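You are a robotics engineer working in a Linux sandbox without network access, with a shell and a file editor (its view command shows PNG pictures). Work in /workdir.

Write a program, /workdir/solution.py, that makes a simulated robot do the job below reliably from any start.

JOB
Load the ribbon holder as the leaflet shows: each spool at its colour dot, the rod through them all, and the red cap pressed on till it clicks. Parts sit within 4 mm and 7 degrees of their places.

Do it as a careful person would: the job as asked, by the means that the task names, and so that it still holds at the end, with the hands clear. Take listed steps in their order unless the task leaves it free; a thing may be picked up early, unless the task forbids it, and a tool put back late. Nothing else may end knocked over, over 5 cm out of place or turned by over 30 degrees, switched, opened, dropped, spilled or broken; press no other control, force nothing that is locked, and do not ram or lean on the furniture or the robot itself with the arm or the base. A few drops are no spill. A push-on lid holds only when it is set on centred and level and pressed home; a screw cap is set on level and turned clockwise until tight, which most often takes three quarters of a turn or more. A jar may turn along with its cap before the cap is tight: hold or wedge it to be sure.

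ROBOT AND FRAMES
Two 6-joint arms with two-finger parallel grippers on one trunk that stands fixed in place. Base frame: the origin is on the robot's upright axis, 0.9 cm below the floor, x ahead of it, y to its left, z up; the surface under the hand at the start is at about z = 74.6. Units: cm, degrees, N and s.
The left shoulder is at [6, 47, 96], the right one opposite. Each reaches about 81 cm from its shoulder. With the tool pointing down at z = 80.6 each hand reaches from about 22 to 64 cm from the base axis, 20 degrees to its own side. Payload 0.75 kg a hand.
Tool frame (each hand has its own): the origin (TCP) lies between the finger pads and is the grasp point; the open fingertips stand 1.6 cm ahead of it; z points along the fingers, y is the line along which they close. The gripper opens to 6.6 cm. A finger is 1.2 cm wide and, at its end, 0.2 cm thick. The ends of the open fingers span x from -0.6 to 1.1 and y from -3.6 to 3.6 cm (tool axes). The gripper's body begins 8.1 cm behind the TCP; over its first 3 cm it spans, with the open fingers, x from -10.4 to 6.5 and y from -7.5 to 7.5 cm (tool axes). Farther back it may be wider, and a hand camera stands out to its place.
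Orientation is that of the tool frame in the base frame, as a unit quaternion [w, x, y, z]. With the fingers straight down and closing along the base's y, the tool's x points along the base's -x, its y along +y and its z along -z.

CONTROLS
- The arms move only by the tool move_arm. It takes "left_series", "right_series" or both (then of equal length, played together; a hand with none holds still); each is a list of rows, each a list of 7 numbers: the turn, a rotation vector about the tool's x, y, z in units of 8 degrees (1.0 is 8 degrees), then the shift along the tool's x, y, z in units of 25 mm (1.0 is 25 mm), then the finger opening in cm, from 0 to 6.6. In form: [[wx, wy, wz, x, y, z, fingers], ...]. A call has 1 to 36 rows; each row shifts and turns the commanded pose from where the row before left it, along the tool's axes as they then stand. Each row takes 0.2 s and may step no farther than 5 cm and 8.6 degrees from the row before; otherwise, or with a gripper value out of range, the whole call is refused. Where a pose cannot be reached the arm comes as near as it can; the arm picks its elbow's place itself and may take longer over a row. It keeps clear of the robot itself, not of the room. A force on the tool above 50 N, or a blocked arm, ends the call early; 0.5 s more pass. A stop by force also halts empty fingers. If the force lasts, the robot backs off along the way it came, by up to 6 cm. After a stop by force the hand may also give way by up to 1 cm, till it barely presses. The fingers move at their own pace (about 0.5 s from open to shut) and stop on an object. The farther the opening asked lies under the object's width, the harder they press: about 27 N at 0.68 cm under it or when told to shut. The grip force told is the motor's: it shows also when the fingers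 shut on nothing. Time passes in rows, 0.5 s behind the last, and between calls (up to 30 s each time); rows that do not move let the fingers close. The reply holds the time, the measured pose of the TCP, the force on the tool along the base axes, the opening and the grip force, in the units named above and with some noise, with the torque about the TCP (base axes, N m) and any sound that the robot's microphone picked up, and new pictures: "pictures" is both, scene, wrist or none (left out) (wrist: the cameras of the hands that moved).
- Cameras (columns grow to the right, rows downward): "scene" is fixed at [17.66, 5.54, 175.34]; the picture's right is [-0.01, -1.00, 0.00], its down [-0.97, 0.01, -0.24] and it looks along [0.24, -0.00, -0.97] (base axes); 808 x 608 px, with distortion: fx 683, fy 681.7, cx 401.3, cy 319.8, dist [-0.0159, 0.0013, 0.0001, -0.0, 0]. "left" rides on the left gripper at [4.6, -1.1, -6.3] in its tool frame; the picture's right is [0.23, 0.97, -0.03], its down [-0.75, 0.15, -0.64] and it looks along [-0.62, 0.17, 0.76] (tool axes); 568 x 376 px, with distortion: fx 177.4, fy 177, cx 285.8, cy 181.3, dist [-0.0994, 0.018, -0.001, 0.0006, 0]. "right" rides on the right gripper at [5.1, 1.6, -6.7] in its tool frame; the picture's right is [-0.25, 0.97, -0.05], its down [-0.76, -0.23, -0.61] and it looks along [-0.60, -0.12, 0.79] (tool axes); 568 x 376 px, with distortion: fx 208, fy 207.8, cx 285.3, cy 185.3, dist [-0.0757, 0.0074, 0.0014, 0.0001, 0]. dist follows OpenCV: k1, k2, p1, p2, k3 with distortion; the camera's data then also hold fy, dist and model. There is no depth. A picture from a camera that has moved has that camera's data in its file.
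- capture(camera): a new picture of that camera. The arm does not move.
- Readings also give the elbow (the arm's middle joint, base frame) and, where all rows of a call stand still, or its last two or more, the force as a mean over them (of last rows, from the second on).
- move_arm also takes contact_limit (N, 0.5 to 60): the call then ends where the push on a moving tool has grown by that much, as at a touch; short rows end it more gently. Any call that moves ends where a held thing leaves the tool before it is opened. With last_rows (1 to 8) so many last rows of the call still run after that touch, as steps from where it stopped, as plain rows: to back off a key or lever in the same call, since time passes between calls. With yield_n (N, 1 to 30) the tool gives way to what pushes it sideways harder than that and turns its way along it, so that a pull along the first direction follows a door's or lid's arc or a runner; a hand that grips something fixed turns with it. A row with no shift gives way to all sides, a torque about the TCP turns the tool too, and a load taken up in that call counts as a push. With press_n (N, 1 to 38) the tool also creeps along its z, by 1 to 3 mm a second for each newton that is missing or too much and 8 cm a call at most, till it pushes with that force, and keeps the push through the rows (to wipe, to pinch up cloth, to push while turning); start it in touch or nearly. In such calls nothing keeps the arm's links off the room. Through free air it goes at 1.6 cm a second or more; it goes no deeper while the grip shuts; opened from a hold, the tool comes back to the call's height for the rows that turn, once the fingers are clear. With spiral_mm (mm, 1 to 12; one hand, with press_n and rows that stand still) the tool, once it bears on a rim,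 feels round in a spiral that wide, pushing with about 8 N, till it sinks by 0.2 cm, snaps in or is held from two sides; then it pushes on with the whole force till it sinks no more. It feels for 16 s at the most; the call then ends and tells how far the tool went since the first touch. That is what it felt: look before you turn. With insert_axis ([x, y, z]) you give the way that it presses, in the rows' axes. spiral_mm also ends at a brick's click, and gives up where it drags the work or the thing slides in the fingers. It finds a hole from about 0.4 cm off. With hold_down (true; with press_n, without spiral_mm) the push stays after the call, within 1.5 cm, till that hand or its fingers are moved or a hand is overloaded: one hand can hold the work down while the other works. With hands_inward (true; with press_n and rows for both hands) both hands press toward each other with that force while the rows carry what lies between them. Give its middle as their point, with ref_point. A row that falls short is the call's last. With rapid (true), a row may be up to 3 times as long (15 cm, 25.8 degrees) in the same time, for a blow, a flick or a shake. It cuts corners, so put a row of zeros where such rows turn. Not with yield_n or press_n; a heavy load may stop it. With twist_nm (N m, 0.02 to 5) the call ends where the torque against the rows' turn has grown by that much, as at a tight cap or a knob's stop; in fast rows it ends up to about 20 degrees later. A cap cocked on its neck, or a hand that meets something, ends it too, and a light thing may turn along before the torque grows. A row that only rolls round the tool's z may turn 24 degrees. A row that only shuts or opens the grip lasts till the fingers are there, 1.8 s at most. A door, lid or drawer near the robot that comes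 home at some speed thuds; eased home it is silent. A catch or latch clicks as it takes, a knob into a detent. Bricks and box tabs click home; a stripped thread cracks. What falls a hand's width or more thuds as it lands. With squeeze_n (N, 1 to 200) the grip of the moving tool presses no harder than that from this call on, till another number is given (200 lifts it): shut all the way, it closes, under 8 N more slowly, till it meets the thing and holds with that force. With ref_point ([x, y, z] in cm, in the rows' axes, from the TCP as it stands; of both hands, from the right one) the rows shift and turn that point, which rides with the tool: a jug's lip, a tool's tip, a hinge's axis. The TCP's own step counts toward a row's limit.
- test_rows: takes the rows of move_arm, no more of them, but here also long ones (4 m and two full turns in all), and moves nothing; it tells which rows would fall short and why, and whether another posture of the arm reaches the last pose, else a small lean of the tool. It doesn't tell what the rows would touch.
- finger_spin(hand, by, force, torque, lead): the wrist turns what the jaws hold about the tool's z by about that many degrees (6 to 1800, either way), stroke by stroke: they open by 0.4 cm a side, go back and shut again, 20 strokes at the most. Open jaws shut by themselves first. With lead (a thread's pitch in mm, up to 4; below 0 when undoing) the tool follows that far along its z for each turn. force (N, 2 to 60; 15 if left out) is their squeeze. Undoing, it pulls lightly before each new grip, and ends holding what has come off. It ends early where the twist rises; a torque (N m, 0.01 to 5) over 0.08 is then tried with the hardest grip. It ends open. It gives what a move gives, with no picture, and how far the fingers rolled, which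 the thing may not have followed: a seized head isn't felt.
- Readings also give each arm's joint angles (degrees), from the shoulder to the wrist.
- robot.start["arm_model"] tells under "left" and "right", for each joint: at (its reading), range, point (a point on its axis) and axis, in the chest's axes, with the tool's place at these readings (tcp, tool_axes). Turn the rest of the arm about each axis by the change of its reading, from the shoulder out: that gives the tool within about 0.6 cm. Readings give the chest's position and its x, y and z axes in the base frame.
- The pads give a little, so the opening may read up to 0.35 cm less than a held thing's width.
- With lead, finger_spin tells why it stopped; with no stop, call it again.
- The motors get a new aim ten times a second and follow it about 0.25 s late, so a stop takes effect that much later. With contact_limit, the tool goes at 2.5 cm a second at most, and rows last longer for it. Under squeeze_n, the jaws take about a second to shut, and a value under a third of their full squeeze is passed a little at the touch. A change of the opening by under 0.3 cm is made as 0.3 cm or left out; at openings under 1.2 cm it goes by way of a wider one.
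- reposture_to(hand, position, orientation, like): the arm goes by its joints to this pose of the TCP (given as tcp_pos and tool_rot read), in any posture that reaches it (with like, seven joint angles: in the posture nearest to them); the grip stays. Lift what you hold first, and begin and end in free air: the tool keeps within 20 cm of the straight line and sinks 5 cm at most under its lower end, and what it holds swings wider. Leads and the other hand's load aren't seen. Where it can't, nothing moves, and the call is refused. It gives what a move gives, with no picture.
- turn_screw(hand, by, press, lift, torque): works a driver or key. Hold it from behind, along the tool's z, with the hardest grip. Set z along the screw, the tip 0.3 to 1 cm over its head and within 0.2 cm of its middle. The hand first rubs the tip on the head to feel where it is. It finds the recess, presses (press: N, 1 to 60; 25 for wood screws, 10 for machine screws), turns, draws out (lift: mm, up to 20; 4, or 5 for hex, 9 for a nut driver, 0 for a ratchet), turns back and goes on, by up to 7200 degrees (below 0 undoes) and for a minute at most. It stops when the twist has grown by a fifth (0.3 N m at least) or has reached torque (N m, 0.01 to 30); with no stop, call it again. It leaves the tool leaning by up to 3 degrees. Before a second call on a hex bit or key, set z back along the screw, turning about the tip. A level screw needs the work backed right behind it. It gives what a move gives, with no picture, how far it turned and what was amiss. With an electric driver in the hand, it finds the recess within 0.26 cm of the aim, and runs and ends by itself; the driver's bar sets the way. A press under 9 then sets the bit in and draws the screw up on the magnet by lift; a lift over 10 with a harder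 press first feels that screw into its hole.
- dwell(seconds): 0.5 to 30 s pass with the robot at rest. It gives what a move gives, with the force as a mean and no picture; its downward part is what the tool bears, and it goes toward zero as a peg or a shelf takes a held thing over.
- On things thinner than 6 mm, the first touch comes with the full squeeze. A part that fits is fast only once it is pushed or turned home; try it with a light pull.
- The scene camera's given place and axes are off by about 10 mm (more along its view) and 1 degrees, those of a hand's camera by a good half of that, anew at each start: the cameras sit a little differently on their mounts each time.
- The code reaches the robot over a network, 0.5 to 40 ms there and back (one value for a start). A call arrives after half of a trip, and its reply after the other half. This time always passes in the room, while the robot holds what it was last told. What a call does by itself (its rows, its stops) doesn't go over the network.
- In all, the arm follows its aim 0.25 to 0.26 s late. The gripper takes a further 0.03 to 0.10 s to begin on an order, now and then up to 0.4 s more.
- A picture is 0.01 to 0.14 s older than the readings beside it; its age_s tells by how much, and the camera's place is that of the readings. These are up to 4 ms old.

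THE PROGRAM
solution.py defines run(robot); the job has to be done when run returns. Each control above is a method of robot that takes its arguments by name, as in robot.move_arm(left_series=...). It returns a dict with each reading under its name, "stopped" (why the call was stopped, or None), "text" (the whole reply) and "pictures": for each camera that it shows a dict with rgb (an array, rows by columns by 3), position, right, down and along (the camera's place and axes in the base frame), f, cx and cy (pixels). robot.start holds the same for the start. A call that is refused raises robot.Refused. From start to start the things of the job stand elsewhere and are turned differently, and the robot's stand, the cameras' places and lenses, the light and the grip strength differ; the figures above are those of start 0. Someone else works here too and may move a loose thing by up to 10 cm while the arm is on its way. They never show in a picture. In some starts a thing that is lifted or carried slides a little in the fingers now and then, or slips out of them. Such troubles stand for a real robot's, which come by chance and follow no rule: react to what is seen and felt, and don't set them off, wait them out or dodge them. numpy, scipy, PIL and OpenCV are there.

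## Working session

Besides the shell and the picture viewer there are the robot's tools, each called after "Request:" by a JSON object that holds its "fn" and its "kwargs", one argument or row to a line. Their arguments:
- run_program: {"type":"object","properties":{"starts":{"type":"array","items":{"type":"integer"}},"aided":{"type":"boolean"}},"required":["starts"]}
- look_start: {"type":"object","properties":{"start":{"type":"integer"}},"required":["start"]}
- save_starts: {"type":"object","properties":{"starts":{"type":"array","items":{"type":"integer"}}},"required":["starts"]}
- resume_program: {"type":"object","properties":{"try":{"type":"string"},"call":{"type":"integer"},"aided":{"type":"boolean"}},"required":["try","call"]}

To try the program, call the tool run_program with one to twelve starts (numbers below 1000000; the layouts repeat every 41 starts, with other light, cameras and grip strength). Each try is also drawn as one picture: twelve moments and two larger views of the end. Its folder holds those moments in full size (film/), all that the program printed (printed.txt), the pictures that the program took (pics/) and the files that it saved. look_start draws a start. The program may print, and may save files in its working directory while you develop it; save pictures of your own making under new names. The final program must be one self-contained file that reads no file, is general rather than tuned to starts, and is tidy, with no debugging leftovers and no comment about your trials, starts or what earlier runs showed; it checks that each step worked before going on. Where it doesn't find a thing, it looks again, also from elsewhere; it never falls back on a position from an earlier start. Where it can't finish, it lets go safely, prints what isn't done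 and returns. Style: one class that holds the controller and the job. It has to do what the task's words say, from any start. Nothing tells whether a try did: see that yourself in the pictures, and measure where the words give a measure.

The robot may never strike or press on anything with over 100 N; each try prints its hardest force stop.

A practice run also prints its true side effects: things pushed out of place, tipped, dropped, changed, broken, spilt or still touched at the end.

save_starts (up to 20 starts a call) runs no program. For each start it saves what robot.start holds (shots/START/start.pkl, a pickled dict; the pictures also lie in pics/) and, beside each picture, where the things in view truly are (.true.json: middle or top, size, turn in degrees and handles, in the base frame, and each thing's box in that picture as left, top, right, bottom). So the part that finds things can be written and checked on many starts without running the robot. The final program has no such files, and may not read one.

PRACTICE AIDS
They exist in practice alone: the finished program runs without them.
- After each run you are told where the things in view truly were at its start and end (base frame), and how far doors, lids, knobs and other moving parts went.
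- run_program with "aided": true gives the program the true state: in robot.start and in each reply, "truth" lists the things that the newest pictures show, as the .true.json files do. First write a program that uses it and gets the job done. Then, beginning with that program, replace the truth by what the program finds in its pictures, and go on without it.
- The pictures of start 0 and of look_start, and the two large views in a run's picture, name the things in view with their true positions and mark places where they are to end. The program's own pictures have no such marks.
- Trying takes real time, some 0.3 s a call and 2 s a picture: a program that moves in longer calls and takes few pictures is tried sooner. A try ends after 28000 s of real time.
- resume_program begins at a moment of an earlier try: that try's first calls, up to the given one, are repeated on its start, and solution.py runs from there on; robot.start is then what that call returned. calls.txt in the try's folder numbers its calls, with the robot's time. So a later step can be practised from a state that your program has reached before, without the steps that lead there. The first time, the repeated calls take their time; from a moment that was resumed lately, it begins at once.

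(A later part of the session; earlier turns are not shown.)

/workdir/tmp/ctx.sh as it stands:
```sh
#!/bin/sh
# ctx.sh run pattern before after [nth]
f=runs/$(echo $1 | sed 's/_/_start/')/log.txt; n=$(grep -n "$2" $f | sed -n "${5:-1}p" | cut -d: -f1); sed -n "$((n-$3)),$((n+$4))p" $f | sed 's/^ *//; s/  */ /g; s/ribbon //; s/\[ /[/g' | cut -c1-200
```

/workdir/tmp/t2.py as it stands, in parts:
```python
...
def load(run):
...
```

```bash
cd /workdir && sh tmp/ctx.sh 016_33 RAISED 28 24; ls runs/016_start33; cat dev/p1_geom.py
```

```text
[69] look_at(right,[35.93 -4.59 72.6 ],20)
[69] travel(right,[37.85 -9.46 84.23]) ..71 miss [0.23 -0.03 0.15] [-0.85 0.29 0.86] F [5.3, 5.6, -3.9]
fit 46 c72 holder 261 0.98 at [35.98 -4.46 70.69] ax -88.9/-0.0 d [0. 0.23 0.54 -0.13 0.05 0.16] err [0.68 -0.06 0.32] true yaw -88.0 tilt 0
find -> .
missing -> [0, 4, 2, 1, 3, 'rod', 'cap']
[72] set_holder()
set_holder -> False
[72] seat_spool(0)
[72] find(0)
[72] look_at(right,[36.73 -32.74 72.6 ],20)
[72] travel(right,[38.65 -37.62 84.23]) ..73 miss [0.01 0.44 0.42] [0.26 1.08 -0.91] F [8.1, 0.6, -4.0]
fit 47 c74 red spool 160 1.00 at [36.58 -33.23 71.58] ax -65.5/85.3 d [0. -2.08 3.67 -0.49 0.49 -0.15] err [0.28 -0.13 0.18] true yaw 168.0 tilt 0
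find -> .
[74] fetch(0,.,.)
[74] pick(right,0,.,[36.69 -33.52 72.75])
[74] travel(right,[38.29 -37.8 76.63]) ..75 miss [0.02 0.08 -0.39] [0.16 0.45 0.08] F [-5.6, 0.8, 4.7]
fit 48 c76 red spool 132 0.97 at [36.74 -33.63 71.45] ax 166.7/89.5 d [-0. 4.95 0.77 -0.1 -0.02 0.44] err [0.44 -0.53 0.05] true yaw 168.0 tilt 0
[76] slide(right,[37.87 -36.81 75.83]) ..77 miss [0.11 0. 0.08] [0.18 -0.19 0.54] F [7.6, -1.5, -5.0]
[77] settle(right,[37.52 -35.82 74.77],[0.35 -0.99 1.07],0.15) ..78 miss [-0.03 -0.01 -0.02] [-0.01 -0.43 0.05] F [1.2, -0.5, 2.7]
fit 49 c79 red spool 110 0.96 at [36.7 -33.6 71.48] ax 133.6/89.6 d [-0. 0.14 -0.23 0.03 0.02 -0.05] err [0.4 -0.5 0.08] true yaw 168.0 tilt 0
[79] slide(right,[37.13 -34.78 73.73],0.50) ..80 miss [0.02 -0. 0.04] [-0.22 -0.01 -0.2 ] F [1.6, -1.0, 2.7]
[80] slide(right,[36.77 -33.79 72.66],0.50) ..81 miss [0.06 0.09 0.12] [-0.13 0.13 0. ] F [2.3, 0.1, 3.1]
[81] open_to(right,4.07,0.40) -> 5.21
fetch -> right
DROP right 0 10 of 34
~[83] red spool [36.2, -33.1, 71.4] -> [35.9, -26.6, 71.4] yaw 140.0 tilt 0
~[83] green spool [41.3, -23.7, 71.4] -> [41.7, -23.5, 71.4] yaw -127.0 tilt 0
[83] !! test drop {}
RAISED test drop in travel
Trouble: test drop.
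[83] work()
[83] release(right)
[83] open_to(right,5.70,0.31) -> 5.68
[84] slide(right,[38.59 -27.82 86.95]) ..85 miss [-0.09 0.08 0.18] [0.22 0.32 -0.37] F [-1.7, -0.4, -5.2]
[85] missing()
[85] find(holder)
[85] look_at(right,[35.98 -4.46 72.6 ],20)
[85] travel(right,[37.9 -9.34 84.23]) ..86 miss [0.32 -0.1 -0.01] [-0.89 -0.29 -0.58] F [-6.4, -6.1, 2.3]
fit 50 c87 holder 262 0.97 at [35.99 -4.46 70.71] ax -88.8/-0.1 d [0.05 0.05 0.04 0. 0.01 0.02] err [0.69 -0.06 0.34] true yaw -88.0 tilt 0
find -> .
missing -> [0, 4, 2, 1, 3, 'rod', 'cap']
[87] set_holder()
set_holder -> False
[87] seat_spool(0)
[87] find(0)
[87] look_at(right,[37.8 -26.47 72.6 ],20)
[87] travel(right,[39.72 -33.29 83.21]) ..88 miss [0.05 0.51 0.39] [-0.54 1.81 0.38] F [6.6, 1.6, -4.5]
fit 51 c89 red spool 12 0.08 at [37.67 -26.26 82.29] ax 7.1/71.2 d [-0. -1. 4.27 0.84 0.52 -0.08] err [1.77 0.34 10.89] true yaw 140.0 tilt 0
fit 52 c89 red spool 153 0.96 at [36.43 -26.85 71.72] ax -27.1/89.6 d [-0. -0.4 0.2 0.06 0.1 -0.07] err [0.53 -0.25 0.32] true yaw 140.0 tilt 0
find -> .
[89] fetch(0,.,.)
[89] pick(right,0,.,[36.24 -26.78 72.91])
[89] travel(right,[32.28 -25.35 77.18]) ..90 miss [0.64 0.73 0.34] [-1.61 -0.68 0.31] F [-1.5, -3.5, 4.4]
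calls.txt
dbg
film
film.png
log.pkl
log.txt
pics
printed.txt
solution.py
state_113.pkl
state_132.pkl
state_142.pkl
state_149.pkl
state_159.pkl
state_169.pkl
state_176.pkl
state_186.pkl
state_196.pkl
state_206.pkl
state_216.pkl
state_52.pkl
state_72.pkl
state_87.pkl
"""Loads the ribbon holder: five spools at their dots, the rod through them, the cap on the rod.

Lengths are in cm and angles in degrees.  A pose is a 4 x 4 matrix in the base frame.  Every part has its
axis along its own x, which runs from the knob's end to the cap's end in the finished holder.
"""
from itertools import compress, permutations, product
from types import SimpleNamespace

import cv2
import numpy as np
from scipy import ndimage
from scipy.optimize import least_squares
from scipy.spatial import ConvexHull
from scipy.spatial.transform import Rotation

# ---------------------------------------------------------------- poses

X, Y, Z = np.eye(3)
inverse = np.linalg.inv


def length(vectors):
    return np.linalg.norm(vectors, axis=-1)


def unit(vectors):
    return vectors / np.maximum(length(vectors), 1e-9)[..., None]


def shift(vector):
    pose = np.eye(4)
    pose[:3, 3] = vector
    return pose


def turn(vector):
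    pose = np.eye(4)
    pose[:3, :3] = cv2.Rodrigues(np.radians(vector))[0]
    return pose


def carry(pose, points):
    return np.asarray(points) @ pose[:3, :3].T + pose[:3, 3]


def stepped(pose, step):
    """The pose after a step [turn, shift] along its own axes."""
    return pose @ shift(step[3:6]) @ turn(step[:3])


def step_between(first, second):
    change = inverse(first) @ second
    return np.r_[Rotation.from_matrix(change[:3, :3]).as_rotvec(degrees=True), change[:3, 3]]


def line(start, goal, pace, twist):
    """Poses from a start (left out) straight to a goal, at most `pace` cm and `twist` degrees apart."""
    step = step_between(start, goal)
    count = int(max(length(step[:3]) / twist, length(step[3:]) / pace)) + 1
    return [stepped(start, step * (k + 1) / count) for k in range(count)]


def bearing(vector):
    return np.degrees(np.arctan2(vector[1], vector[0]))


def angle(first, second):
    return np.degrees(np.arccos(np.clip(unit(first) @ unit(second), -1, 1)))


def aimed(place, axis, up=Z):
    """The pose at a place with its x along an axis and its z as near to `up` as can be."""
    pose = shift(place)
    across = unit(np.cross(up, axis))
    pose[:3, :3] = np.c_[unit(axis), across, np.cross(unit(axis), across)]
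    return pose


def tool(place, heading, lean, roll=0):
    """A hand's pose.  A lean over 0 points the fingers toward the heading, with the camera's side down."""
    return shift(place) @ turn(heading * Z) @ turn(roll * X) @ turn((180 - lean) * Y)


def grid(reach, spacing):
    return np.array(list(product(*[np.arange(-round(r / spacing), round(r / spacing) + 1) * spacing for r in reach])))


# ---------------------------------------------------------------- arms

SIDE = {'left': 1, 'right': -1}
UPPER_ARM, FOREARM, HAND, CRANK = 30.585, 30.0, 19.98, 11.23
JOINT_LOW = np.array([-168, -98, 22, -168, 14, -168])
JOINT_HIGH = np.array([168, 68, 170, 168, 120, 168])
OPEN = 6.6


def shoulder(hand):
    return np.array([6.0, 47.0 * SIDE[hand], 96.0])


def pose_of_joints(hand, joints):
    side = -SIDE[hand]
    elbow = shift(shoulder(hand)) @ turn(side * joints[0] * Z) @ turn((joints[1] + CRANK) * Y) @ shift(UPPER_ARM * Z)
    wrist = elbow @ turn((joints[2] - CRANK - 90) * Y) @ shift(FOREARM * X)
    wrist = wrist @ turn(side * joints[3] * X) @ turn(joints[4] * Y) @ turn(side * joints[5] * X)
    return wrist @ shift(HAND * X) @ turn(90 * Y)


def joints_of_pose(hand, pose):
    """The joint angles for a pose of the hand.  Beyond the arm's reach the elbow comes out nearly straight."""
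    wrist = carry(pose, -HAND * Z) - shoulder(hand)
    span = min(length(wrist), UPPER_ARM + FOREARM - 0.2)
    inner = np.degrees(np.arccos((UPPER_ARM ** 2 + FOREARM ** 2 - span ** 2) / (2 * UPPER_ARM * FOREARM)))
    slope = angle(wrist, Z) - np.degrees(np.arccos((UPPER_ARM ** 2 + span ** 2 - FOREARM ** 2) / (2 * UPPER_ARM * span)))
    rest = turn((inner - slope - 90) * Y) @ turn(-bearing(wrist) * Z) @ pose @ turn(-90 * Y)
    side = -SIDE[hand]
    return np.array([side * bearing(wrist), slope - CRANK, 180 - inner + CRANK,
                     side * bearing([-rest[2, 0], rest[1, 0]]), angle(rest[:3, 0], X),
                     side * bearing([rest[0, 2], rest[0, 1]])])


def still(opening):
    """A row that leaves the hand where it is."""
    return [0.0] * 6 + [float(opening)]


def leeway(hand, pose):
    """By how many degrees the joints stay inside their ranges at this pose."""
    joints = joints_of_pose(hand, pose)
    return min((joints - JOINT_LOW).min(), (JOINT_HIGH - joints).min())
```

```bash
cd /workdir && sed -n 300,345p runs/016_start33/log.txt | sed 's/^ *//; s/  */ /g; s/ribbon //; s/\[ /[/g' | cut -c1-200; cat > tmp/q.py <<'E'
import sys,pickle; sys.path.insert(0,'dev')
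from dbg import *
L=pickle.load(open('runs/016_start33/log.pkl','rb'))
for n in (139,140,147,157):
    d=L[n][2]
    print(n,{k:d[k] for k in d if k.startswith('right')})
for t in L[0][2]['truth']: print(t['name'],t.get('centre'),t.get('size'),t.get('yaw'))
E
OMP_NUM_THREADS=1 python3 tmp/q.py
```

```text
[128] release(right)
[128] open_to(right,5.68,0.31) -> 5.65
[129] slide(right,[32.84 -11.13 86.02]) ..130 miss [0.07 -0.21 0.17] [-0.42 -0.15 -0.41] F [5.7, 5.9, -4.6]
[130] missing()
[130] find(holder)
[130] look_at(right,[36.14 -4.13 72.6 ],20)
[130] travel(right,[42.3 -6.2 83.58]) ..131 miss [0.23 -0.31 -0.12] [-0.24 -0.65 0.42] F [-12.2, -8.8, 1.6]
fit 75 c132 holder 213 0.89 at [36.15 -4.16 70.7 ] ax -89.9/-0.2 d [-0.08 -0. -0.09 0.04 0.01 0.01] err [0.75 -0.06 0.33] true yaw -89.0 tilt 0
find -> .
missing -> [4, 2, 1, 3, 'rod', 'cap']
[132] seat_spool(4)
[132] find(4)
[132] look_at(right,[32.8 -8.48 72.6 ],20)
[132] travel(right,[34.72 -15.3 83.21]) ..133 miss [0.41 0.08 0.3 ] [-0.97 0.53 0.04] F [5.2, 4.9, -3.8]
fit 76 c134 black spool 7 0.05 at [33.06 -8.53 81.12] ax -88.1/0.9 d [0. -1.8 0.45 0.06 0.26 -0.39] err [69.26 61.87 80.82] true yaw -154.0 tilt 0
fit 77 c134 black spool 0 0.00 at [21. -8. 71.66] ax 0.0/90.0 d [0. 0. 0. 0. 0. 0.] err [57.2 62.4 71.36] true yaw -154.0 tilt 0
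[136] look_at(left,[49. 58. 72.6],22)
[136] travel(left,[50.43 62.49 87.34]) ..137 miss [-0.6 -0.39 -0.38] [-1.08 1.28 0.05] F [-9.5, -6.0, 1.1]
fit 78 c138 black spool 0 0.00 at [32.8 -8.48 81.51] ax -88.6/-0.9 d [0. 0. 0. -0. 0. 0.] err [69. 61.92 81.21] true yaw -154.0 tilt 0
[138] look_at(right,[83.46 -10.43 72.6 ],22)
[138] look_at(left,[83.46 -10.43 72.6 ],22)
[138] look_at(right,[40.47 -72.56 72.6 ],22)
[140] !! stopped in row 29 (right hand): the arm was blocked (hand on something outside); the commanded pose is now the measured one {'stopped in row 29 (right hand)': 'the arm was blocked (hand on so
RAISED stopped in row 29 (right hand): the arm was blocked (hand on something outside); the commanded pose is now the measured one in travel
Trouble: stopped in row 29 (right hand): the arm was blocked (hand on something outside); the commanded pose is now the measured one.
[140] work()
[140] missing()
[140] find(holder)
[140] look_at(right,[36.15 -4.16 72.6 ],20)
[140] travel(right,[41.56 -7.76 83.58]) ..141 miss [0.19 -0.21 -0.42] [-1.31 -1.41 0.87] F [2.3, 1.2, 2.3]
fit 79 c142 holder 222 0.86 at [36.17 -4.18 70.68] ax -89.8/-0.1 d [-0.06 -0.13 0.1 0.02 0.02 -0.02] err [0.77 -0.08 0.31] true yaw -89.0 tilt 0
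find -> .
missing -> [4, 2, 1, 3, 'rod', 'cap']
[142] seat_spool(4)
[142] find(4)
[142] look_at(right,[32.8 -8.48 72.6 ],20)
[142] travel(right,[34.72 -15.3 83.21]) ..143 miss [0.75 -0.14 0.3 ] [-1.26 0.08 -0.59] F [5.3, 5.4, -4.1]
fit 80 c144 black spool 9 0.06 at [33.18 -8.48 81.07] ax -87.7/3.1 d [-0. -4. 0.85 0.01 0.38 -0.44] err [69.38 61.92 80.77] true yaw -154.0 tilt 0
fit 81 c144 black spool 7 0.05 at [20.73 -9.58 71.64] ax 30.8/88.4 d [0. -1.35 -0.81 -0.01 1.08 -0.27] err [56.93 60.82 71.34] true yaw -154.0 tilt 0
[146] look_at(right,[41.25 -75. 72.6 ],22)
[147] !! stopped in row 30 (right hand): the arm was blocked; the commanded pose is now the measured one {'stopped in row 30 (right hand)': 'the arm was blocked; the commanded pose is now the measured
RAISED stopped in row 30 (right hand): the arm was blocked; the commanded pose is now the measured one in travel
Trouble: stopped in row 30 (right hand): the arm was blocked; the commanded pose is now the measured one.
[147] work()
[147] missing()
[147] find(holder)
139 {'right_tcp_pos': [31.67, -42.57, 103.06], 'right_tool_rot': [0.014, 0.345, 0.938, -0.03], 'right_wrist_force': [-0.1, 2.0, -4.7], 'right_wrist_torque': [0.1, -0.09, -0.1], 'right_gripper_width': 6.55, 'right_gripper_force': 0.0, 'right_joint angles': [12.7, -18.0, 0.0, 114.5, -3.7, 84.2, 53.4], 'right_elbow': [2.5, -47.78, 126.4]}
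140 {'right_tcp_pos': [48.21, -64.88, 89.52], 'right_tool_rot': [-0.201, 0.568, 0.788, 0.131], 'right_wrist_force': [12.5, -7.2, -1.5], 'right_wrist_torque': [0.13, 0.0, 0.13], 'right_gripper_width': 6.55, 'right_gripper_force': 0.0, 'right_joint angles': [-30.2, 40.0, 0.0, 65.5, 17.0, 96.6, 39.9], 'right_elbow': [26.59, -59.01, 115.19], "right joints allow a turn about the tool's z of": [130.0, -210.0]}
147 {'right_tcp_pos': [50.14, -64.99, 92.28], 'right_tool_rot': [-0.196, 0.545, 0.804, 0.139], 'right_wrist_force': [2.9, -1.6, -1.1], 'right_wrist_torque': [-0.04, -0.14, 0.06], 'right_gripper_width': 6.55, 'right_gripper_force': 0.0, 'right_joint angles': [-29.4, 42.7, 0.0, 55.1, 18.1, 103.5, 39.7], 'right_elbow': [27.5, -59.19, 114.01], "right joints allow a turn about the tool's z of": [130.0, -210.0]}
157 {'right_tcp_pos': [48.0, -64.92, 91.28], 'right_tool_rot': [-0.198, 0.557, 0.794, 0.141], 'right_wrist_force': [12.3, -7.8, 0.0], 'right_wrist_torque': [0.11, 0.0, 0.1], 'right_gripper_width': 6.55, 'right_gripper_force': 0.1, 'right_joint angles': [-30.6, 38.5, 0.0, 64.8, 17.9, 98.6, 38.7], 'right_elbow': [26.01, -58.9, 115.8], "right joints allow a turn about the tool's z of": [130.0, -210.0]}
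ribbon holder [37.6, -10.3, 73.4] [15.4, 7.5, 6.1] -89.0
red ribbon spool [36.3, -33.1, 71.4] [5.3, 5.3, 2.1] 168.0
green ribbon spool [41.3, -23.7, 71.4] [5.3, 5.3, 2.1] -128.0
blue ribbon spool [47.6, 29.2, 71.4] [5.3, 5.3, 2.1] 104.0
yellow ribbon spool [57.3, 20.6, 71.2] [5.3, 5.3, 2.1] -47.0
black ribbon spool [27.6, -27.2, 71.4] [5.3, 5.3, 2.1] 133.0
ribbon rod [28.0, 10.3, 72.5] [2.2, 2.2, 17.9] -1.0
rod end cap [26.9, -15.4, 72.0] [2.2, 2.2, 2.1] -1.0
blue project board [38.0, -7.3, 71.1] [72.3, 32.6, 2.7] -91.0
leaflet [68.9, -8.0, 83.0] [42.0, 19.3, 26.5] -82.0
```

View /workdir/runs/016_start33/film.png

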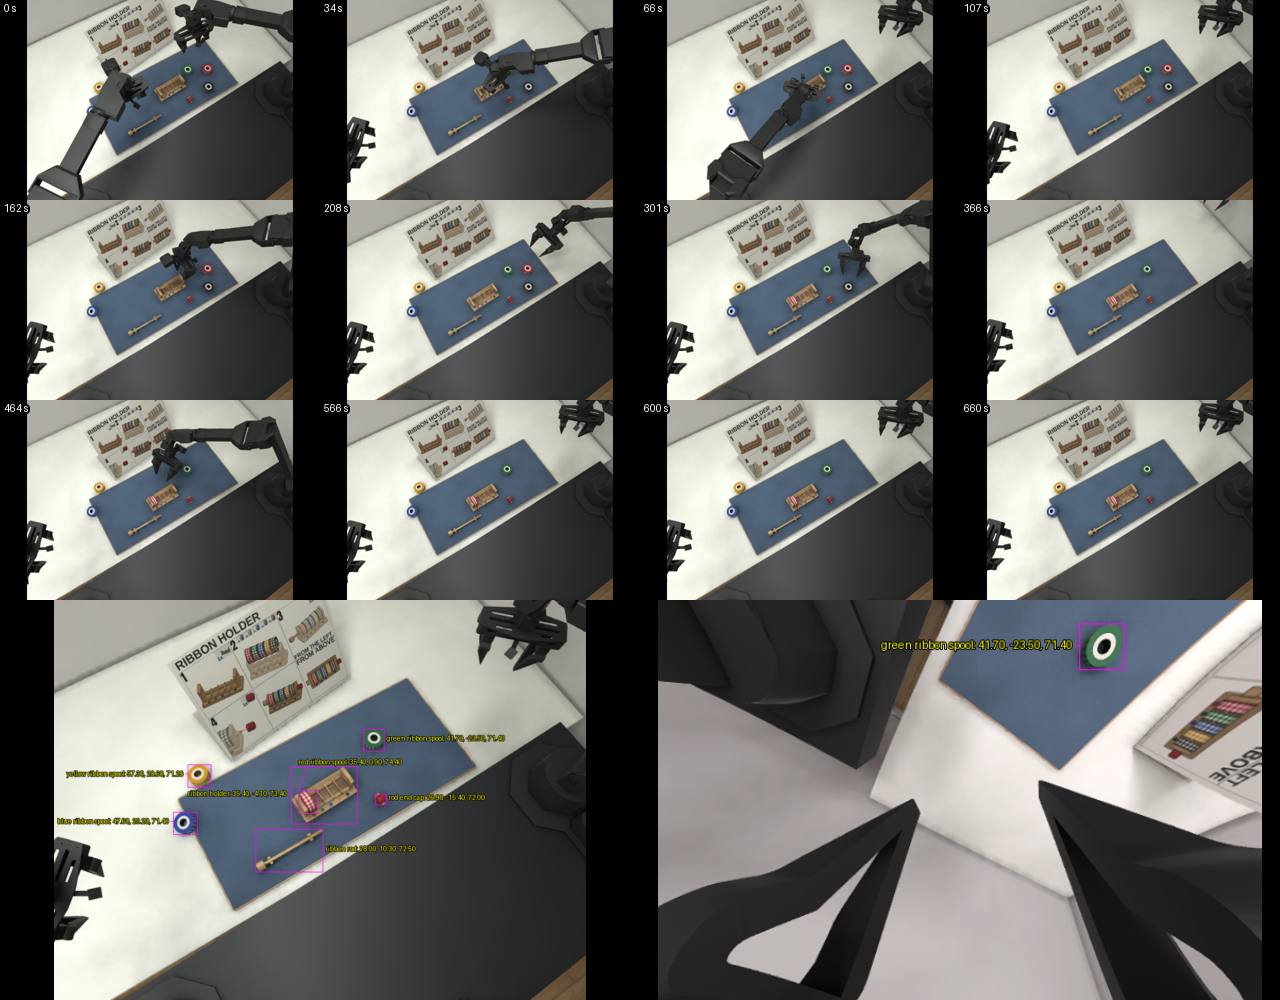

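```bash
cd /workdir && sh tmp/ctx.sh 016_54 "in the way" 32 6; grep -n "Trouble" runs/016_start54/log.txt | cut -c1-100; cat dev/p2_shapes.py
```

```text
fit 110 c189 yellow spool 113 1.00 at [51.63 -31.3 81.42] ax 80.2/89.8 d [-0. -0.13 0.05 0. -0.01 -0.02] err [0.23 -0.4 -0.08] true yaw 74.0 tilt 0
[189] slide(right,[50.66 -30.47 83.66],0.50) ..190 miss [-0.03 0.02 -0.02] [0.11 0.04 -0.19] F [-4.8, -2.9, 2.6]
[190] slide(right,[51.47 -31.15 82.61],0.50) ..191 miss [-0.05 0.03 -0.04] [0.11 0.03 -0.17] F [-5.9, -4.3, 2.6]
[191] open_to(right,3.90,0.40) -> 5.02
fetch -> right
~[193] yellow spool [51.5, -30.8, 81.5] -> [37.8, -4.3, 91.1] yaw 5.0 tilt 90
[192] travel(right,[38.88 -5.54 91.48]) ..193 miss [-0.24 -0.13 -0.15] [0.63 -0.13 0.42] F [0.8, -0.5, 3.8]
[193] gauge(right)
fit 111 c194 x 39 0.68 at [38.57 -4.53 90.9 ] ax -86.0/0.4 d [0. -0.54 -0.27 -0. 0.01 0.02] 
fit 112 c194 x 37 0.64 at [38.57 -4.54 90.9 ] ax -85.6/0.7 d [0. 4.14 0.17 -0.12 0.01 -0.01] 
fit 113 c194 x 38 0.69 at [38.58 -4.54 90.98] ax -86.2/-0.6 d [0. -4.53 -0.48 0.06 0.02 -0.1 ] 
fit 114 c194 x 23 0.35 at [38.57 -4.69 90.79] ax -84.9/7.0 d [0. 2.83 0.71 -0.17 0. -0.18] 
fit 115 c194 x 40 0.77 at [38.52 -4.43 90.88] ax -85.3/-2.9 d [-0. -7.27 0.45 0.12 -0.02 -0.32] 
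fit 116 c194 x 15 0.15 at [38.58 -4.97 91.27] ax -83.7/14.8 d [0. 0.98 1.79 -0.02 -0.01 0.03] 
fit 117 c194 x 6 0.16 at [38.58 -4.37 91.72] ax -86.6/-14.6 d [0. -1.58 -0.6 0.07 0.03 0.1 ] 
[194] try_slot(right)
~[195] yellow spool [37.8, -4.2, 91.0] -> [46.9, -3.5, 90.5] yaw 5.0 tilt 91
[194] travel(right,[47.85 -4.97 91.12]) ..195 miss [-0.09 -0.1 -0.41] [0.47 -0.16 0.55] F [-4.0, -2.5, 2.1]
[195] lower_spool(right,(0.00,0,5.80),(0.00,0,3.70))
fit 118 c196 holder 88 0.84 at [47.68 -1.42 80.52] ax -85.9/-0.2 d [0.11 -0.06 -0.09 0.03 0.07 0.03] err [0.78 -0.42 0.05] true yaw -85.0 tilt 0
~[197] yellow spool [46.9, -3.5, 90.5] -> [47.3, -3.3, 90.5] yaw 4.0 tilt 91
[196] settle(right,[47.9 -4.99 90.45],[-0. -0. 1.],.) ..198 miss [0.01 0.02 0.04] [-0.2 0.17 -0.47] F [2.1, 0.4, 2.7]
~[199] yellow spool [47.1, -3.4, 90.3] -> [47.1, -3.4, 88.1] yaw 5.0 tilt 91
[198] slide(right,[47.91 -4.98 88.35],0.30) ..199 miss [0.02 0.02 0.04] [0.22 0.01 -0.26] F [1.0, 0.4, 2.8]
lower_spool -> True
[199] lower_spool(right,(0.00,0,1.70),(-0.00,0,0.10))
fit 119 c200 holder 84 0.91 at [47.65 -1.41 80.53] ax -85.9/-0.1 d [0.1 -0.07 0. -0.01 -0.03 0.01] err [0.75 -0.41 0.06] true yaw -85.0 tilt 0
~[201] black spool [46.7, 1.3, 84.4] -> [46.7, 1.6, 84.4] yaw -177.0 tilt 95
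~[201] green spool [46.9, -1.1, 84.3] -> [46.9, -0.7, 84.5] yaw 15.0 tilt 100
~[201] yellow spool [47.1, -3.4, 88.1] -> [47.0, -2.7, 88.1] yaw 4.0 tilt 93
~[201] blue spool [45.7, -5.8, 85.4] -> [45.6, -5.5, 85.5] yaw -178.0 tilt 91
[201] relax(right)
RAISED something is in the way of the right hand in settle
Trouble: something is in the way of the right hand.
[202] work()
[202] release(left)
[202] open_to(left,6.60,0.31) -> 6.58
[203] slide(left,[32. 42. 108.]) ..204 miss [-0.22 0.01 0. ] [0.31 0.03 0.11] F [-5.1, 0.5, -3.2]
[204] put_down(right,[51.47 -31.15 82.61])
228:Trouble: test drop.
255:Trouble: the blue spool is not where it was.
341:Trouble: test drop.
457:Trouble: something is in the way of the right hand.
529:Trouble: something is in the way of the right hand.
598:Trouble: something is in the way of the right hand.
666:Trouble: something is in the way of the right hand.
734:Trouble: something is in the way of the right hand.
802:Trouble: something is in the way of the right hand.
870:Trouble: something is in the way of the right hand.
937:Trouble: something is in the way of the right hand.
1006:Trouble: something is in the way of the right hand.
# ---------------------------------------------------------------- shapes

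RED, GREEN, BLUE, YELLOW, BLACK, WHITE, WOOD, BOARD = range(8)
COLOURS = {RED: 'red', GREEN: 'green', BLUE: 'blue', YELLOW: 'yellow', BLACK: 'black'}
HOLDER, ROD, CAP = 'holder', 'rod', 'cap'  # the spools go by their colours
OUTLINE, PAINTED, RIDGE = range(3)

# Sizes of the parts at scale 1; the scales along and across their axes are measured.
BASE = np.array([7.61, 3.637, 1.032])
WALL_IN, WALL_OUT, WALL_SIDE, WALL_TOP = 6.087, 7.055, 2.316, 5.814
PITCH, DIVIDER_SIDE, DIVIDER_TOP = 2.481, 2.2, 2.44
DOT_Y, DOT_RADIUS, HOLE_Z, SEAT_Z = -2.942, 0.483, 3.92, 3.82
SPOOL_RADIUS, SPOOL_HALF, RING_RADIUS, BORE_RADIUS = 2.593, 1.06, 1.59, 0.957
ROD_LENGTH, ROD_RADIUS, KNOB_HALF, KNOB_RADIUS = 17.63, 0.375, 1.0, 1.059
CAP_HALF, CAP_RADIUS, CAP_DEPTH = 1.056, 1.059, 1.4
ROD_HOME = ROD_LENGTH - 2 * KNOB_HALF
THREADED = {ROD: -ROD_HOME, CAP: CAP_DEPTH}  # how far from its seat each of them first touches
FINGERTIP = 1.6
BASE_BEVEL, WALL_BEVEL = 0.13, 0.11


def title(name):
    return COLOURS[name] + ' spool' if name in COLOURS else name


def edge(points, face, other, paint, kind=OUTLINE, radius=0.0):
    """Samples of an edge between two faces, a row each: point, both normals, rounding, paint and kind."""
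    return np.hstack([*np.broadcast_arrays(points, face, other), np.tile([radius, paint, kind], (len(points), 1))])


def spokes(count):
    angles = (np.arange(count) + 0.5) * 2 * np.pi / count
    return np.outer(np.cos(angles), Y) + np.outer(np.sin(angles), Z)


def shape(edges=(), corners=(), paint=WOOD):
    """Edges to look for in a picture, and convex solids (planes, paint) that hide what lies behind them."""
    solids = [(np.unique(ConvexHull(points).equations.round(6), axis=0), paint) for points in corners]
    return SimpleNamespace(edges=np.vstack([np.empty((0, 12)), *edges]), solids=solids)


def joined(*shapes):
    return SimpleNamespace(edges=np.vstack([s.edges for s in shapes]), solids=sum((s.solids for s in shapes), []))


def box(low, high, counts=(0, 0, 0), radius=0.0, margin=0.25):
    middle, half = np.add(low, high) / 2, abs(np.subtract(high, low)) / 2
    edges = []
    for axis, first, second in product(range(3), (-1, 1), (-1, 1)):
        along, face, other = np.roll(np.eye(3), -axis, 0) * [[1], [first], [second]]
        line = np.outer(np.linspace(-1, 1, counts[axis]), along * (half - margin))
        edges.append(edge(middle + (face + other) * (half - radius) + line, face, other, WOOD, radius=radius))
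    return shape(edges, [middle + (half - radius / 3) * list(product((-1, 1), repeat=3))])


def drum(start, end, radius, paint, roundings, around, along):
    axis = np.outer(np.linspace(start + roundings[0], end - roundings[1], along), X)
    edges = [edge(axis, first * Y, second * Z, paint, radius=radius) for first, second in product((-1, 1), repeat=2)]
    corners = []
    for x, face, rounding in zip((start, end), (-X, X), roundings):
        rim = x * X + radius * spokes(around)
        edges.append(edge(rim - rounding * (face + spokes(around)), face, spokes(around), paint, radius=rounding))
        corners.append(x * X + radius * spokes(20) - rounding / 3 * (face + spokes(20)))
    return shape(edges, [np.vstack(corners)], paint)


def scaled(form, scale):
    return SimpleNamespace(edges=form.edges * np.r_[scale, np.ones(6), scale[1], 1, 1],
                           solids=[(planes / np.r_[scale, 1], paint) for planes, paint in form.solids])


def dot_place(slot):
    return np.array([(slot - 2) * PITCH, DOT_Y, BASE[2]])


def holder_shape(order=()):
    parts = [box(BASE * [-1, -1, 0], BASE, (46, 20, 0), BASE_BEVEL, 0.6), box((-WALL_IN, -DIVIDER_SIDE, 0), (WALL_IN, DIVIDER_SIDE, 1.6))]
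    for end in (-1, 1):
        parts.append(box((end * WALL_IN, -WALL_SIDE, 0.8), (end * WALL_OUT, WALL_SIDE, WALL_TOP), (3, 20, 14), WALL_BEVEL))
    for x in np.arange(-1.5, 2) * PITCH:
        parts.append(box((x - 0.1, -DIVIDER_SIDE, 0), (x + 0.1, DIVIDER_SIDE, DIVIDER_TOP - 0.05)))
        parts.append(shape([edge(np.linspace([x, -1.9, DIVIDER_TOP], [x, 1.9, DIVIDER_TOP], 12), Z, X, WOOD, RIDGE)]))
    flat = np.roll(spokes(12), -1, 1)
    parts.append(shape([edge(dot_place(slot) + DOT_RADIUS * flat, Z, flat, colour, PAINTED) for slot, colour in enumerate(order)]))
    return joined(*parts)


def spool_shape(colour):
    """A spool with the white rings on its faces; a ring's nearer half shows even at a grazing angle."""
    rings = []
    for face in (X, -X):
        rings.append(edge(SPOOL_HALF * face + RING_RADIUS * spokes(48), unit(face + 0.25 * spokes(48)), -spokes(48), colour, PAINTED))
        rings.append(edge(SPOOL_HALF * face + RING_RADIUS * spokes(24), face, spokes(24), WHITE, PAINTED))
        rings.append(edge(SPOOL_HALF * face + BORE_RADIUS * spokes(16), face, -spokes(16), WHITE, PAINTED))
    return joined(drum(-SPOOL_HALF, SPOOL_HALF, SPOOL_RADIUS, colour, (0.03, 0.03), 72, 0), shape(rings))


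def finger_shape(opening):
    """Both fingers, in the tool's frame: the edges that the hand's camera sees, and a generous hull."""
    lines = [([-0.05, 0, 1.6], [0.7, 0, 1.6], Z, -Y), ([-0.276, 0.03, 1.2], [-1.2, 0.284, -1.4], -X, -Y),
             ([0.935, 0.358, 1.2], [1.463, 1.463, -1.4], X, Y)]
    hull = [[-0.2, -0.1, 1.7], [1.0, -0.1, 1.7], [1.05, 0.25, 1.7], [-2.9, 0.5, -6.2], [2.0, 0.45, -6.2],
            [2.7, 3.5, -6.2], [-2.9, 3.5, -6.2]]
    edges, corners = [], []
    for mirror in ([1, 1, 1], [1, -1, 1]):
        for start, end, *faces in lines:
            along = unit(np.subtract(end, start))
            faces = [unit(face - along * (face @ along)) * mirror for face in faces]
            edges.append(edge((np.linspace(start, end, 14) + opening / 2 * Y) * mirror, *faces, BLACK))
        corners.append((hull + opening / 2 * Y) * mirror)
    return shape(edges, corners, BLACK)


SHADE = 0.04  # round parts darken toward their outline, so they look this much smaller
ROD_SHAPE = joined(drum(-KNOB_HALF, KNOB_HALF - SHADE, KNOB_RADIUS - 1.5 * SHADE, WOOD, (0.3, 0.3), 36, 12),
                   drum(0, ROD_LENGTH - KNOB_HALF, ROD_RADIUS - SHADE, WOOD, (0.1, 0.3), 10, 48))
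CAP_SHAPE = drum(SHADE - CAP_HALF, CAP_HALF - SHADE, CAP_RADIUS - SHADE, RED, (0.1, 0.4), 36, 14)
# The room that the leaflet and the rests of rod and cap may take, in the board's frame.
LEAFLET = shape([], [[[x, y, z] for x in (-24, 24) for y, z in ((11, -10), (29.5, 27), (38, 27), (38, -10))]], WHITE)
RESTS = joined(box((-25, -12.5, -1), (-8.5, -8.5, 9)), box((6.5, -13.5, -1), (9.7, -8.5, 9)))
RESTING = {ROD: np.array([-17.1, -10.15, 2.1]), CAP: np.array([8.3, -10.6, 1.6])}
```

View /workdir/runs/016_start54/film.png

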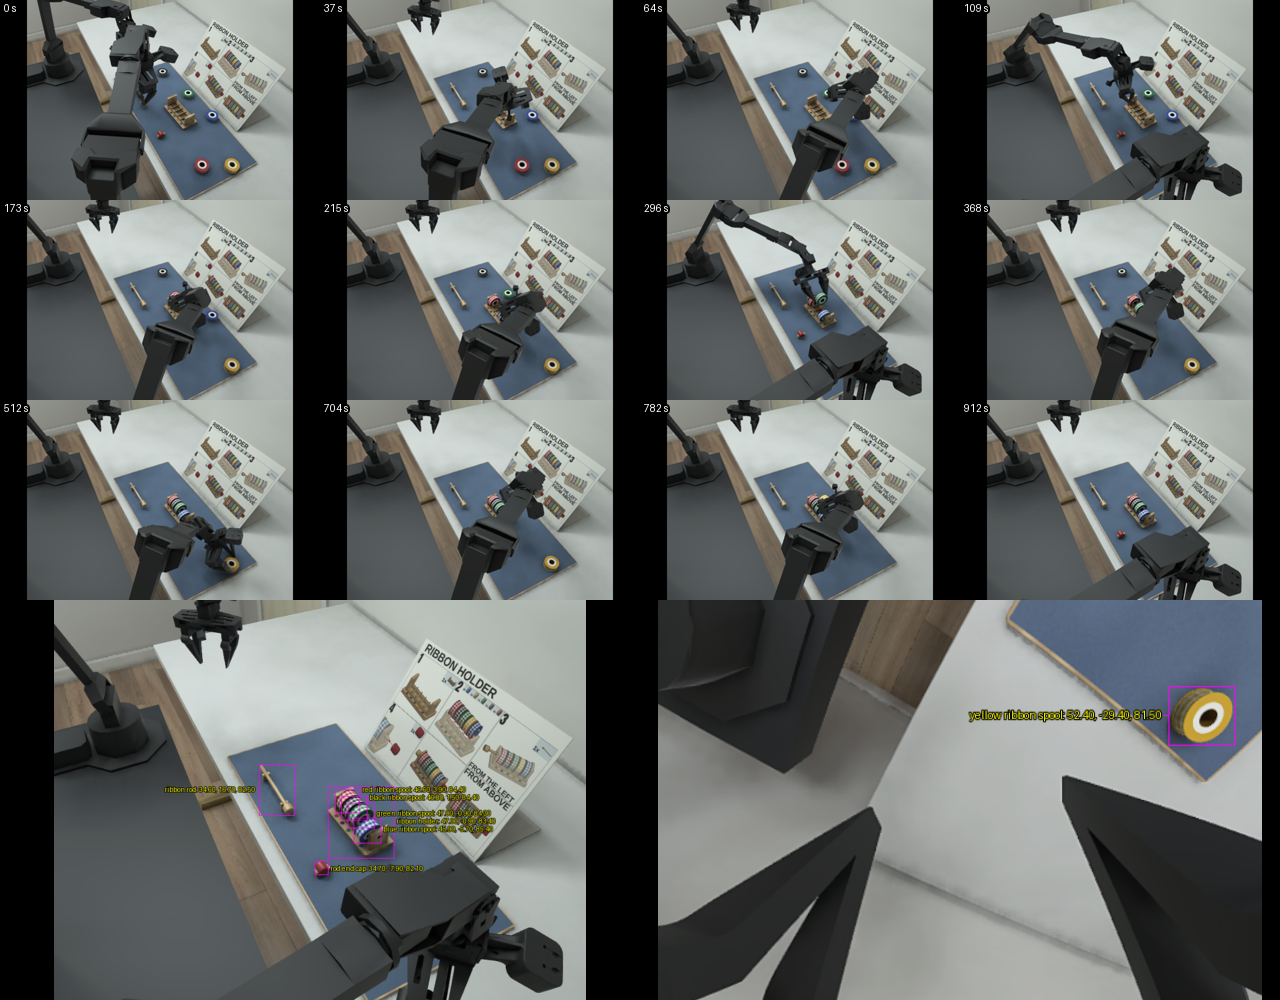

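```bash
cd /workdir && grep -n "~\[.*blue rib\|DROP\|missing ->\|seat_spool\|lower_spool ->\|~\[.*holder" runs/016_start54/log.txt | sed 's/  */ /g; s/ribbon //' | cut -c1-130 | head -50; cat dev/p4_spot.py
```

```text
135: missing -> [0, 2, 1, 4, 3, 'rod', 'cap']
138: [48] seat_spool(0)
175: lower_spool -> True
182: lower_spool -> True
195: missing -> [2, 1, 4, 3, 'rod', 'cap']
196: [74] seat_spool(2)
213: ~[86] blue spool [58.3, -8.4, 81.6] -> [38.3, -6.6, 91.1] yaw -176.0 tilt 90
224:DROP right 2 8 of 10
225: ~[88] blue spool [38.3, -6.5, 91.1] -> [45.8, -5.8, 85.4] yaw 177.0 tilt 100
239: missing -> [2, 1, 4, 3, 'rod', 'cap']
240: [92] seat_spool(2)
263: missing -> [1, 4, 3, 'rod', 'cap']
264: [103] seat_spool(1)
300: lower_spool -> True
307: lower_spool -> True
319: missing -> [4, 3, 'rod', 'cap']
320: [132] seat_spool(4)
337:DROP left 4 3 of 20
352: missing -> [4, 3, 'rod', 'cap']
353: [150] seat_spool(4)
391: lower_spool -> True
398: lower_spool -> True
410: missing -> [3, 'rod', 'cap']
411: [181] seat_spool(3)
448: lower_spool -> True
454: ~[201] blue spool [45.7, -5.8, 85.4] -> [45.6, -5.5, 85.5] yaw -178.0 tilt 91
466: ~[205] blue spool [45.7, -5.4, 85.5] -> [45.7, -5.8, 85.4] yaw 176.0 tilt 99
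482: missing -> [3, 'rod', 'cap']
483: [213] seat_spool(3)
520: lower_spool -> True
526: ~[233] blue spool [45.7, -5.8, 85.4] -> [45.6, -5.5, 85.5] yaw -179.0 tilt 91
535: ~[235] blue spool [45.6, -5.5, 85.5] -> [45.8, -5.8, 85.4] yaw 176.0 tilt 99
551: missing -> [3, 'rod', 'cap']
552: [242] seat_spool(3)
589: lower_spool -> True
595: ~[261] blue spool [45.7, -5.8, 85.4] -> [45.6, -5.4, 85.5] yaw -175.0 tilt 89
604: ~[263] blue spool [45.7, -5.4, 85.6] -> [45.8, -5.8, 85.4] yaw 176.0 tilt 99
620: missing -> [3, 'rod', 'cap']
621: [270] seat_spool(3)
657: lower_spool -> True
663: ~[289] blue spool [45.8, -5.8, 85.4] -> [45.7, -5.5, 85.5] yaw -178.0 tilt 91
672: ~[291] blue spool [45.7, -5.5, 85.5] -> [45.9, -5.8, 85.4] yaw 176.0 tilt 99
688: missing -> [3, 'rod', 'cap']
689: [298] seat_spool(3)
725: lower_spool -> True
731: ~[317] blue spool [45.9, -5.8, 85.4] -> [45.7, -5.4, 85.5] yaw -176.0 tilt 89
740: ~[319] blue spool [45.8, -5.4, 85.6] -> [45.9, -5.8, 85.4] yaw 177.0 tilt 99
756: missing -> [3, 'rod', 'cap']
757: [326] seat_spool(3)
793: lower_spool -> True
# ---------------------------------------------------------------- first guesses, from plan views of the table

CELL = 0.25
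GROUND = (grid((40, 75, 0), CELL) + 50 * X).reshape(round(80 / CELL) + 1, -1, 3)
SPOOL_SLANTS = [turn(heading * Z) @ turn(pitch * Y)
                for heading, pitch in [(0, -90), *product(range(0, 360, 30), (-60, -30)), *product(range(0, 180, 15), [0])]]
CAP_SLANTS = [turn(90 * Y), turn(-90 * Y), *(turn(heading * Z) for heading in range(0, 360, 15))]


def plan_view(view, height):
    """The paint of each cell of a level plane as the view shows it; -1 where it is hidden."""
    points = GROUND + height * Z
    pixels = project(view, points)
    return np.where(in_sight(view, points), np.argmax([sample(paint, pixels) for paint in view.paints], 0), -1)


def ring(inner, outer):
    radius = length(grid((outer, outer), CELL))
    return ((radius >= inner) & (radius <= outer)).astype(np.uint8).reshape(round(np.sqrt(len(radius))), -1)


def cover(mask, inner, outer):
    """The share of a ring round each cell that a mask covers."""
    return cv2.filter2D(mask.astype(np.float32), -1, ring(inner, outer) / ring(inner, outer).sum())


def cleaned(mask, gap, speck):
    closed = cv2.morphologyEx(mask.astype(np.uint8), cv2.MORPH_CLOSE, ring(0, gap))
    return cv2.morphologyEx(closed, cv2.MORPH_OPEN, ring(0, speck))


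def patches(mask, plan):
    """The rectangles round a mask's patches, largest first, and how much of what borders each is the board."""
    found = []
    for contour in sorted(cv2.findContours(mask, cv2.RETR_EXTERNAL, cv2.CHAIN_APPROX_NONE)[0], key=cv2.contourArea)[:-13:-1]:
        corners = cv2.boxPoints(cv2.minAreaRect(GROUND[contour[:, 0, 1], contour[:, 0, 0], :2].astype(np.float32)))
        short, long = sorted(np.diff(corners[:3], axis=0), key=length)
        inside = cv2.drawContours(np.zeros_like(mask), [contour], 0, 1, -1)
        border = plan[(cv2.dilate(inside, ring(0, 1.5)) > cv2.dilate(inside, ring(0, 0.5))) & (plan >= 0)]
        found.append(SimpleNamespace(place=np.r_[corners.mean(0), 0], heading=bearing(long), long=length(long),
                                     short=length(short), on_board=(border == BOARD).sum() / max(len(border), 1)))
    return found


def best_search(view, form, guesses, shifts):
    return max((search(view, form, guess, shifts) for guess in guesses), key=lambda result: result[1])[0]


def spot_holder(view, form, heights):
    """Likely poses of the holder, with its foot at one of these heights."""
    eye, level = view.pose[:3, 3], np.mean(heights)
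    plan, found = plan_view(view, level + 2), []
    for patch in patches(cleaned((plan >= 0) & (plan != BOARD), 0.25, 2), plan) + patches(cleaned(plan == WOOD, 0.75, 1.25), plan):
        if 9 < patch.long < 30 and patch.short < 18 and patch.on_board > 0.5:
            place = patch.place + level * Z
            depths = np.outer((np.array(heights) - level) / (level - eye[2]), place - eye)
            guesses = [shift(place) @ turn((patch.heading + twist) * Z) for twist in range(-15, 16, 5)]
            found.append(best_search(view, form, guesses, (depths[:, None] + grid((1.6, 1.6, 0), 0.4)).reshape(-1, 3)))
    return found


def spot_ring(view, colour, height):
    """The likely pose of a spool that lies flat: a white ring on a disc of its colour."""
    plan = plan_view(view, height + SPOOL_HALF)
    score = cover(plan == colour, 1.8, 2.4) * (cover(plan == WHITE, 1.05, 1.5) - cover(plan == WHITE, 0, 0.6))
    return [aimed(GROUND.reshape(-1, 3)[score.argmax()] + height * Z, Z, X)] if score.max() > 0.2 else []


def spot_drum(view, form, height, slants):
    """Likely poses of a spool or the cap, in one of these slants, at patches of its colour and size."""
    plan, size = plan_view(view, height), 2 * length(form.edges[:, :3]).max()
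    found = [patch for patch in patches(cleaned(plan == form.solids[0][1], 0.5, 0.25), plan)
             if patch.short > 1.2 and 0.6 * size < patch.long < 1.6 * size]
    return [best_search(view, form, shift(patch.place + height * Z) @ slants, grid((1, 1, 0), 0.25) * size / 5)
            for patch in sorted(found, key=lambda patch: -patch.on_board)[:2]]


def checks_shown(view, spool):
    """How strongly a view shows the ribbon's checks where a spool at this pose has them."""
    facing = aimed(spool[:3, 3], spool[:3, 0], view.pose[:3, 3] - spool[:3, 3])
    band = carry(facing, SPOOL_RADIUS * spokes(120)[18:42] + grid((0.6, 0, 0), 0.1)[:, None])
    changes = length(np.diff(np.log(sample(view.light, project(view, band)) + 0.02), axis=1))
    return np.percentile(np.median(changes, 1), 25)


def hole_shown(view, cap):
    """Over 0 if the view shows a dark hole where the cap has one at this pose, and under 0 if it shows a plain face."""
    rings = -CAP_HALF * X + np.array([0.05, 0.2, 0.7])[:, None, None] * spokes(12)
    brightness = sample(view.brightness, project(view, carry(cap, rings)))
    facing = np.clip(4 * unit(cap[:3, 3] - view.pose[:3, 3]) @ cap[:3, 0] - 1.2, 0, 1)
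    return facing * np.clip(np.percentile(brightness[2], 25) - brightness[:2].min() - 0.13, -0.15, 0.15)


def match_cap(view, form, guess, solids):
    """How well a view shows the cap's outline and its hole near a guess, and the pose at which it does."""
    start, _ = search(view, form, guess, grid((1.4, 1.4, 0), 0.1), solids, 2)
    found = fit([view], form, start, np.array([0.01, 1, 4, 0.3, 0.3, 0.3]), solids, (4, 2))
    return found.share + 3 * hole_shown(view, found.pose), found.pose


def spot_rod(view, form, height):
    plan, found = plan_view(view, height), []
    for patch in patches(cleaned(plan == WOOD, 0.25, 0), plan):
        if 14 < patch.long < 22 and 1.2 < patch.short < 6 and patch.on_board > 0.6:
            guesses = [shift(patch.place + height * Z) @ turn((patch.heading + way + twist) * Z) @ shift((KNOB_HALF - ROD_LENGTH / 2) * X)
                       for way in (0, 180) for twist in np.arange(-6, 7, 1.5)]
            found.append(best_search(view, form, guesses, grid((1.2, 1.2, 0), 0.2)))
    return found
```

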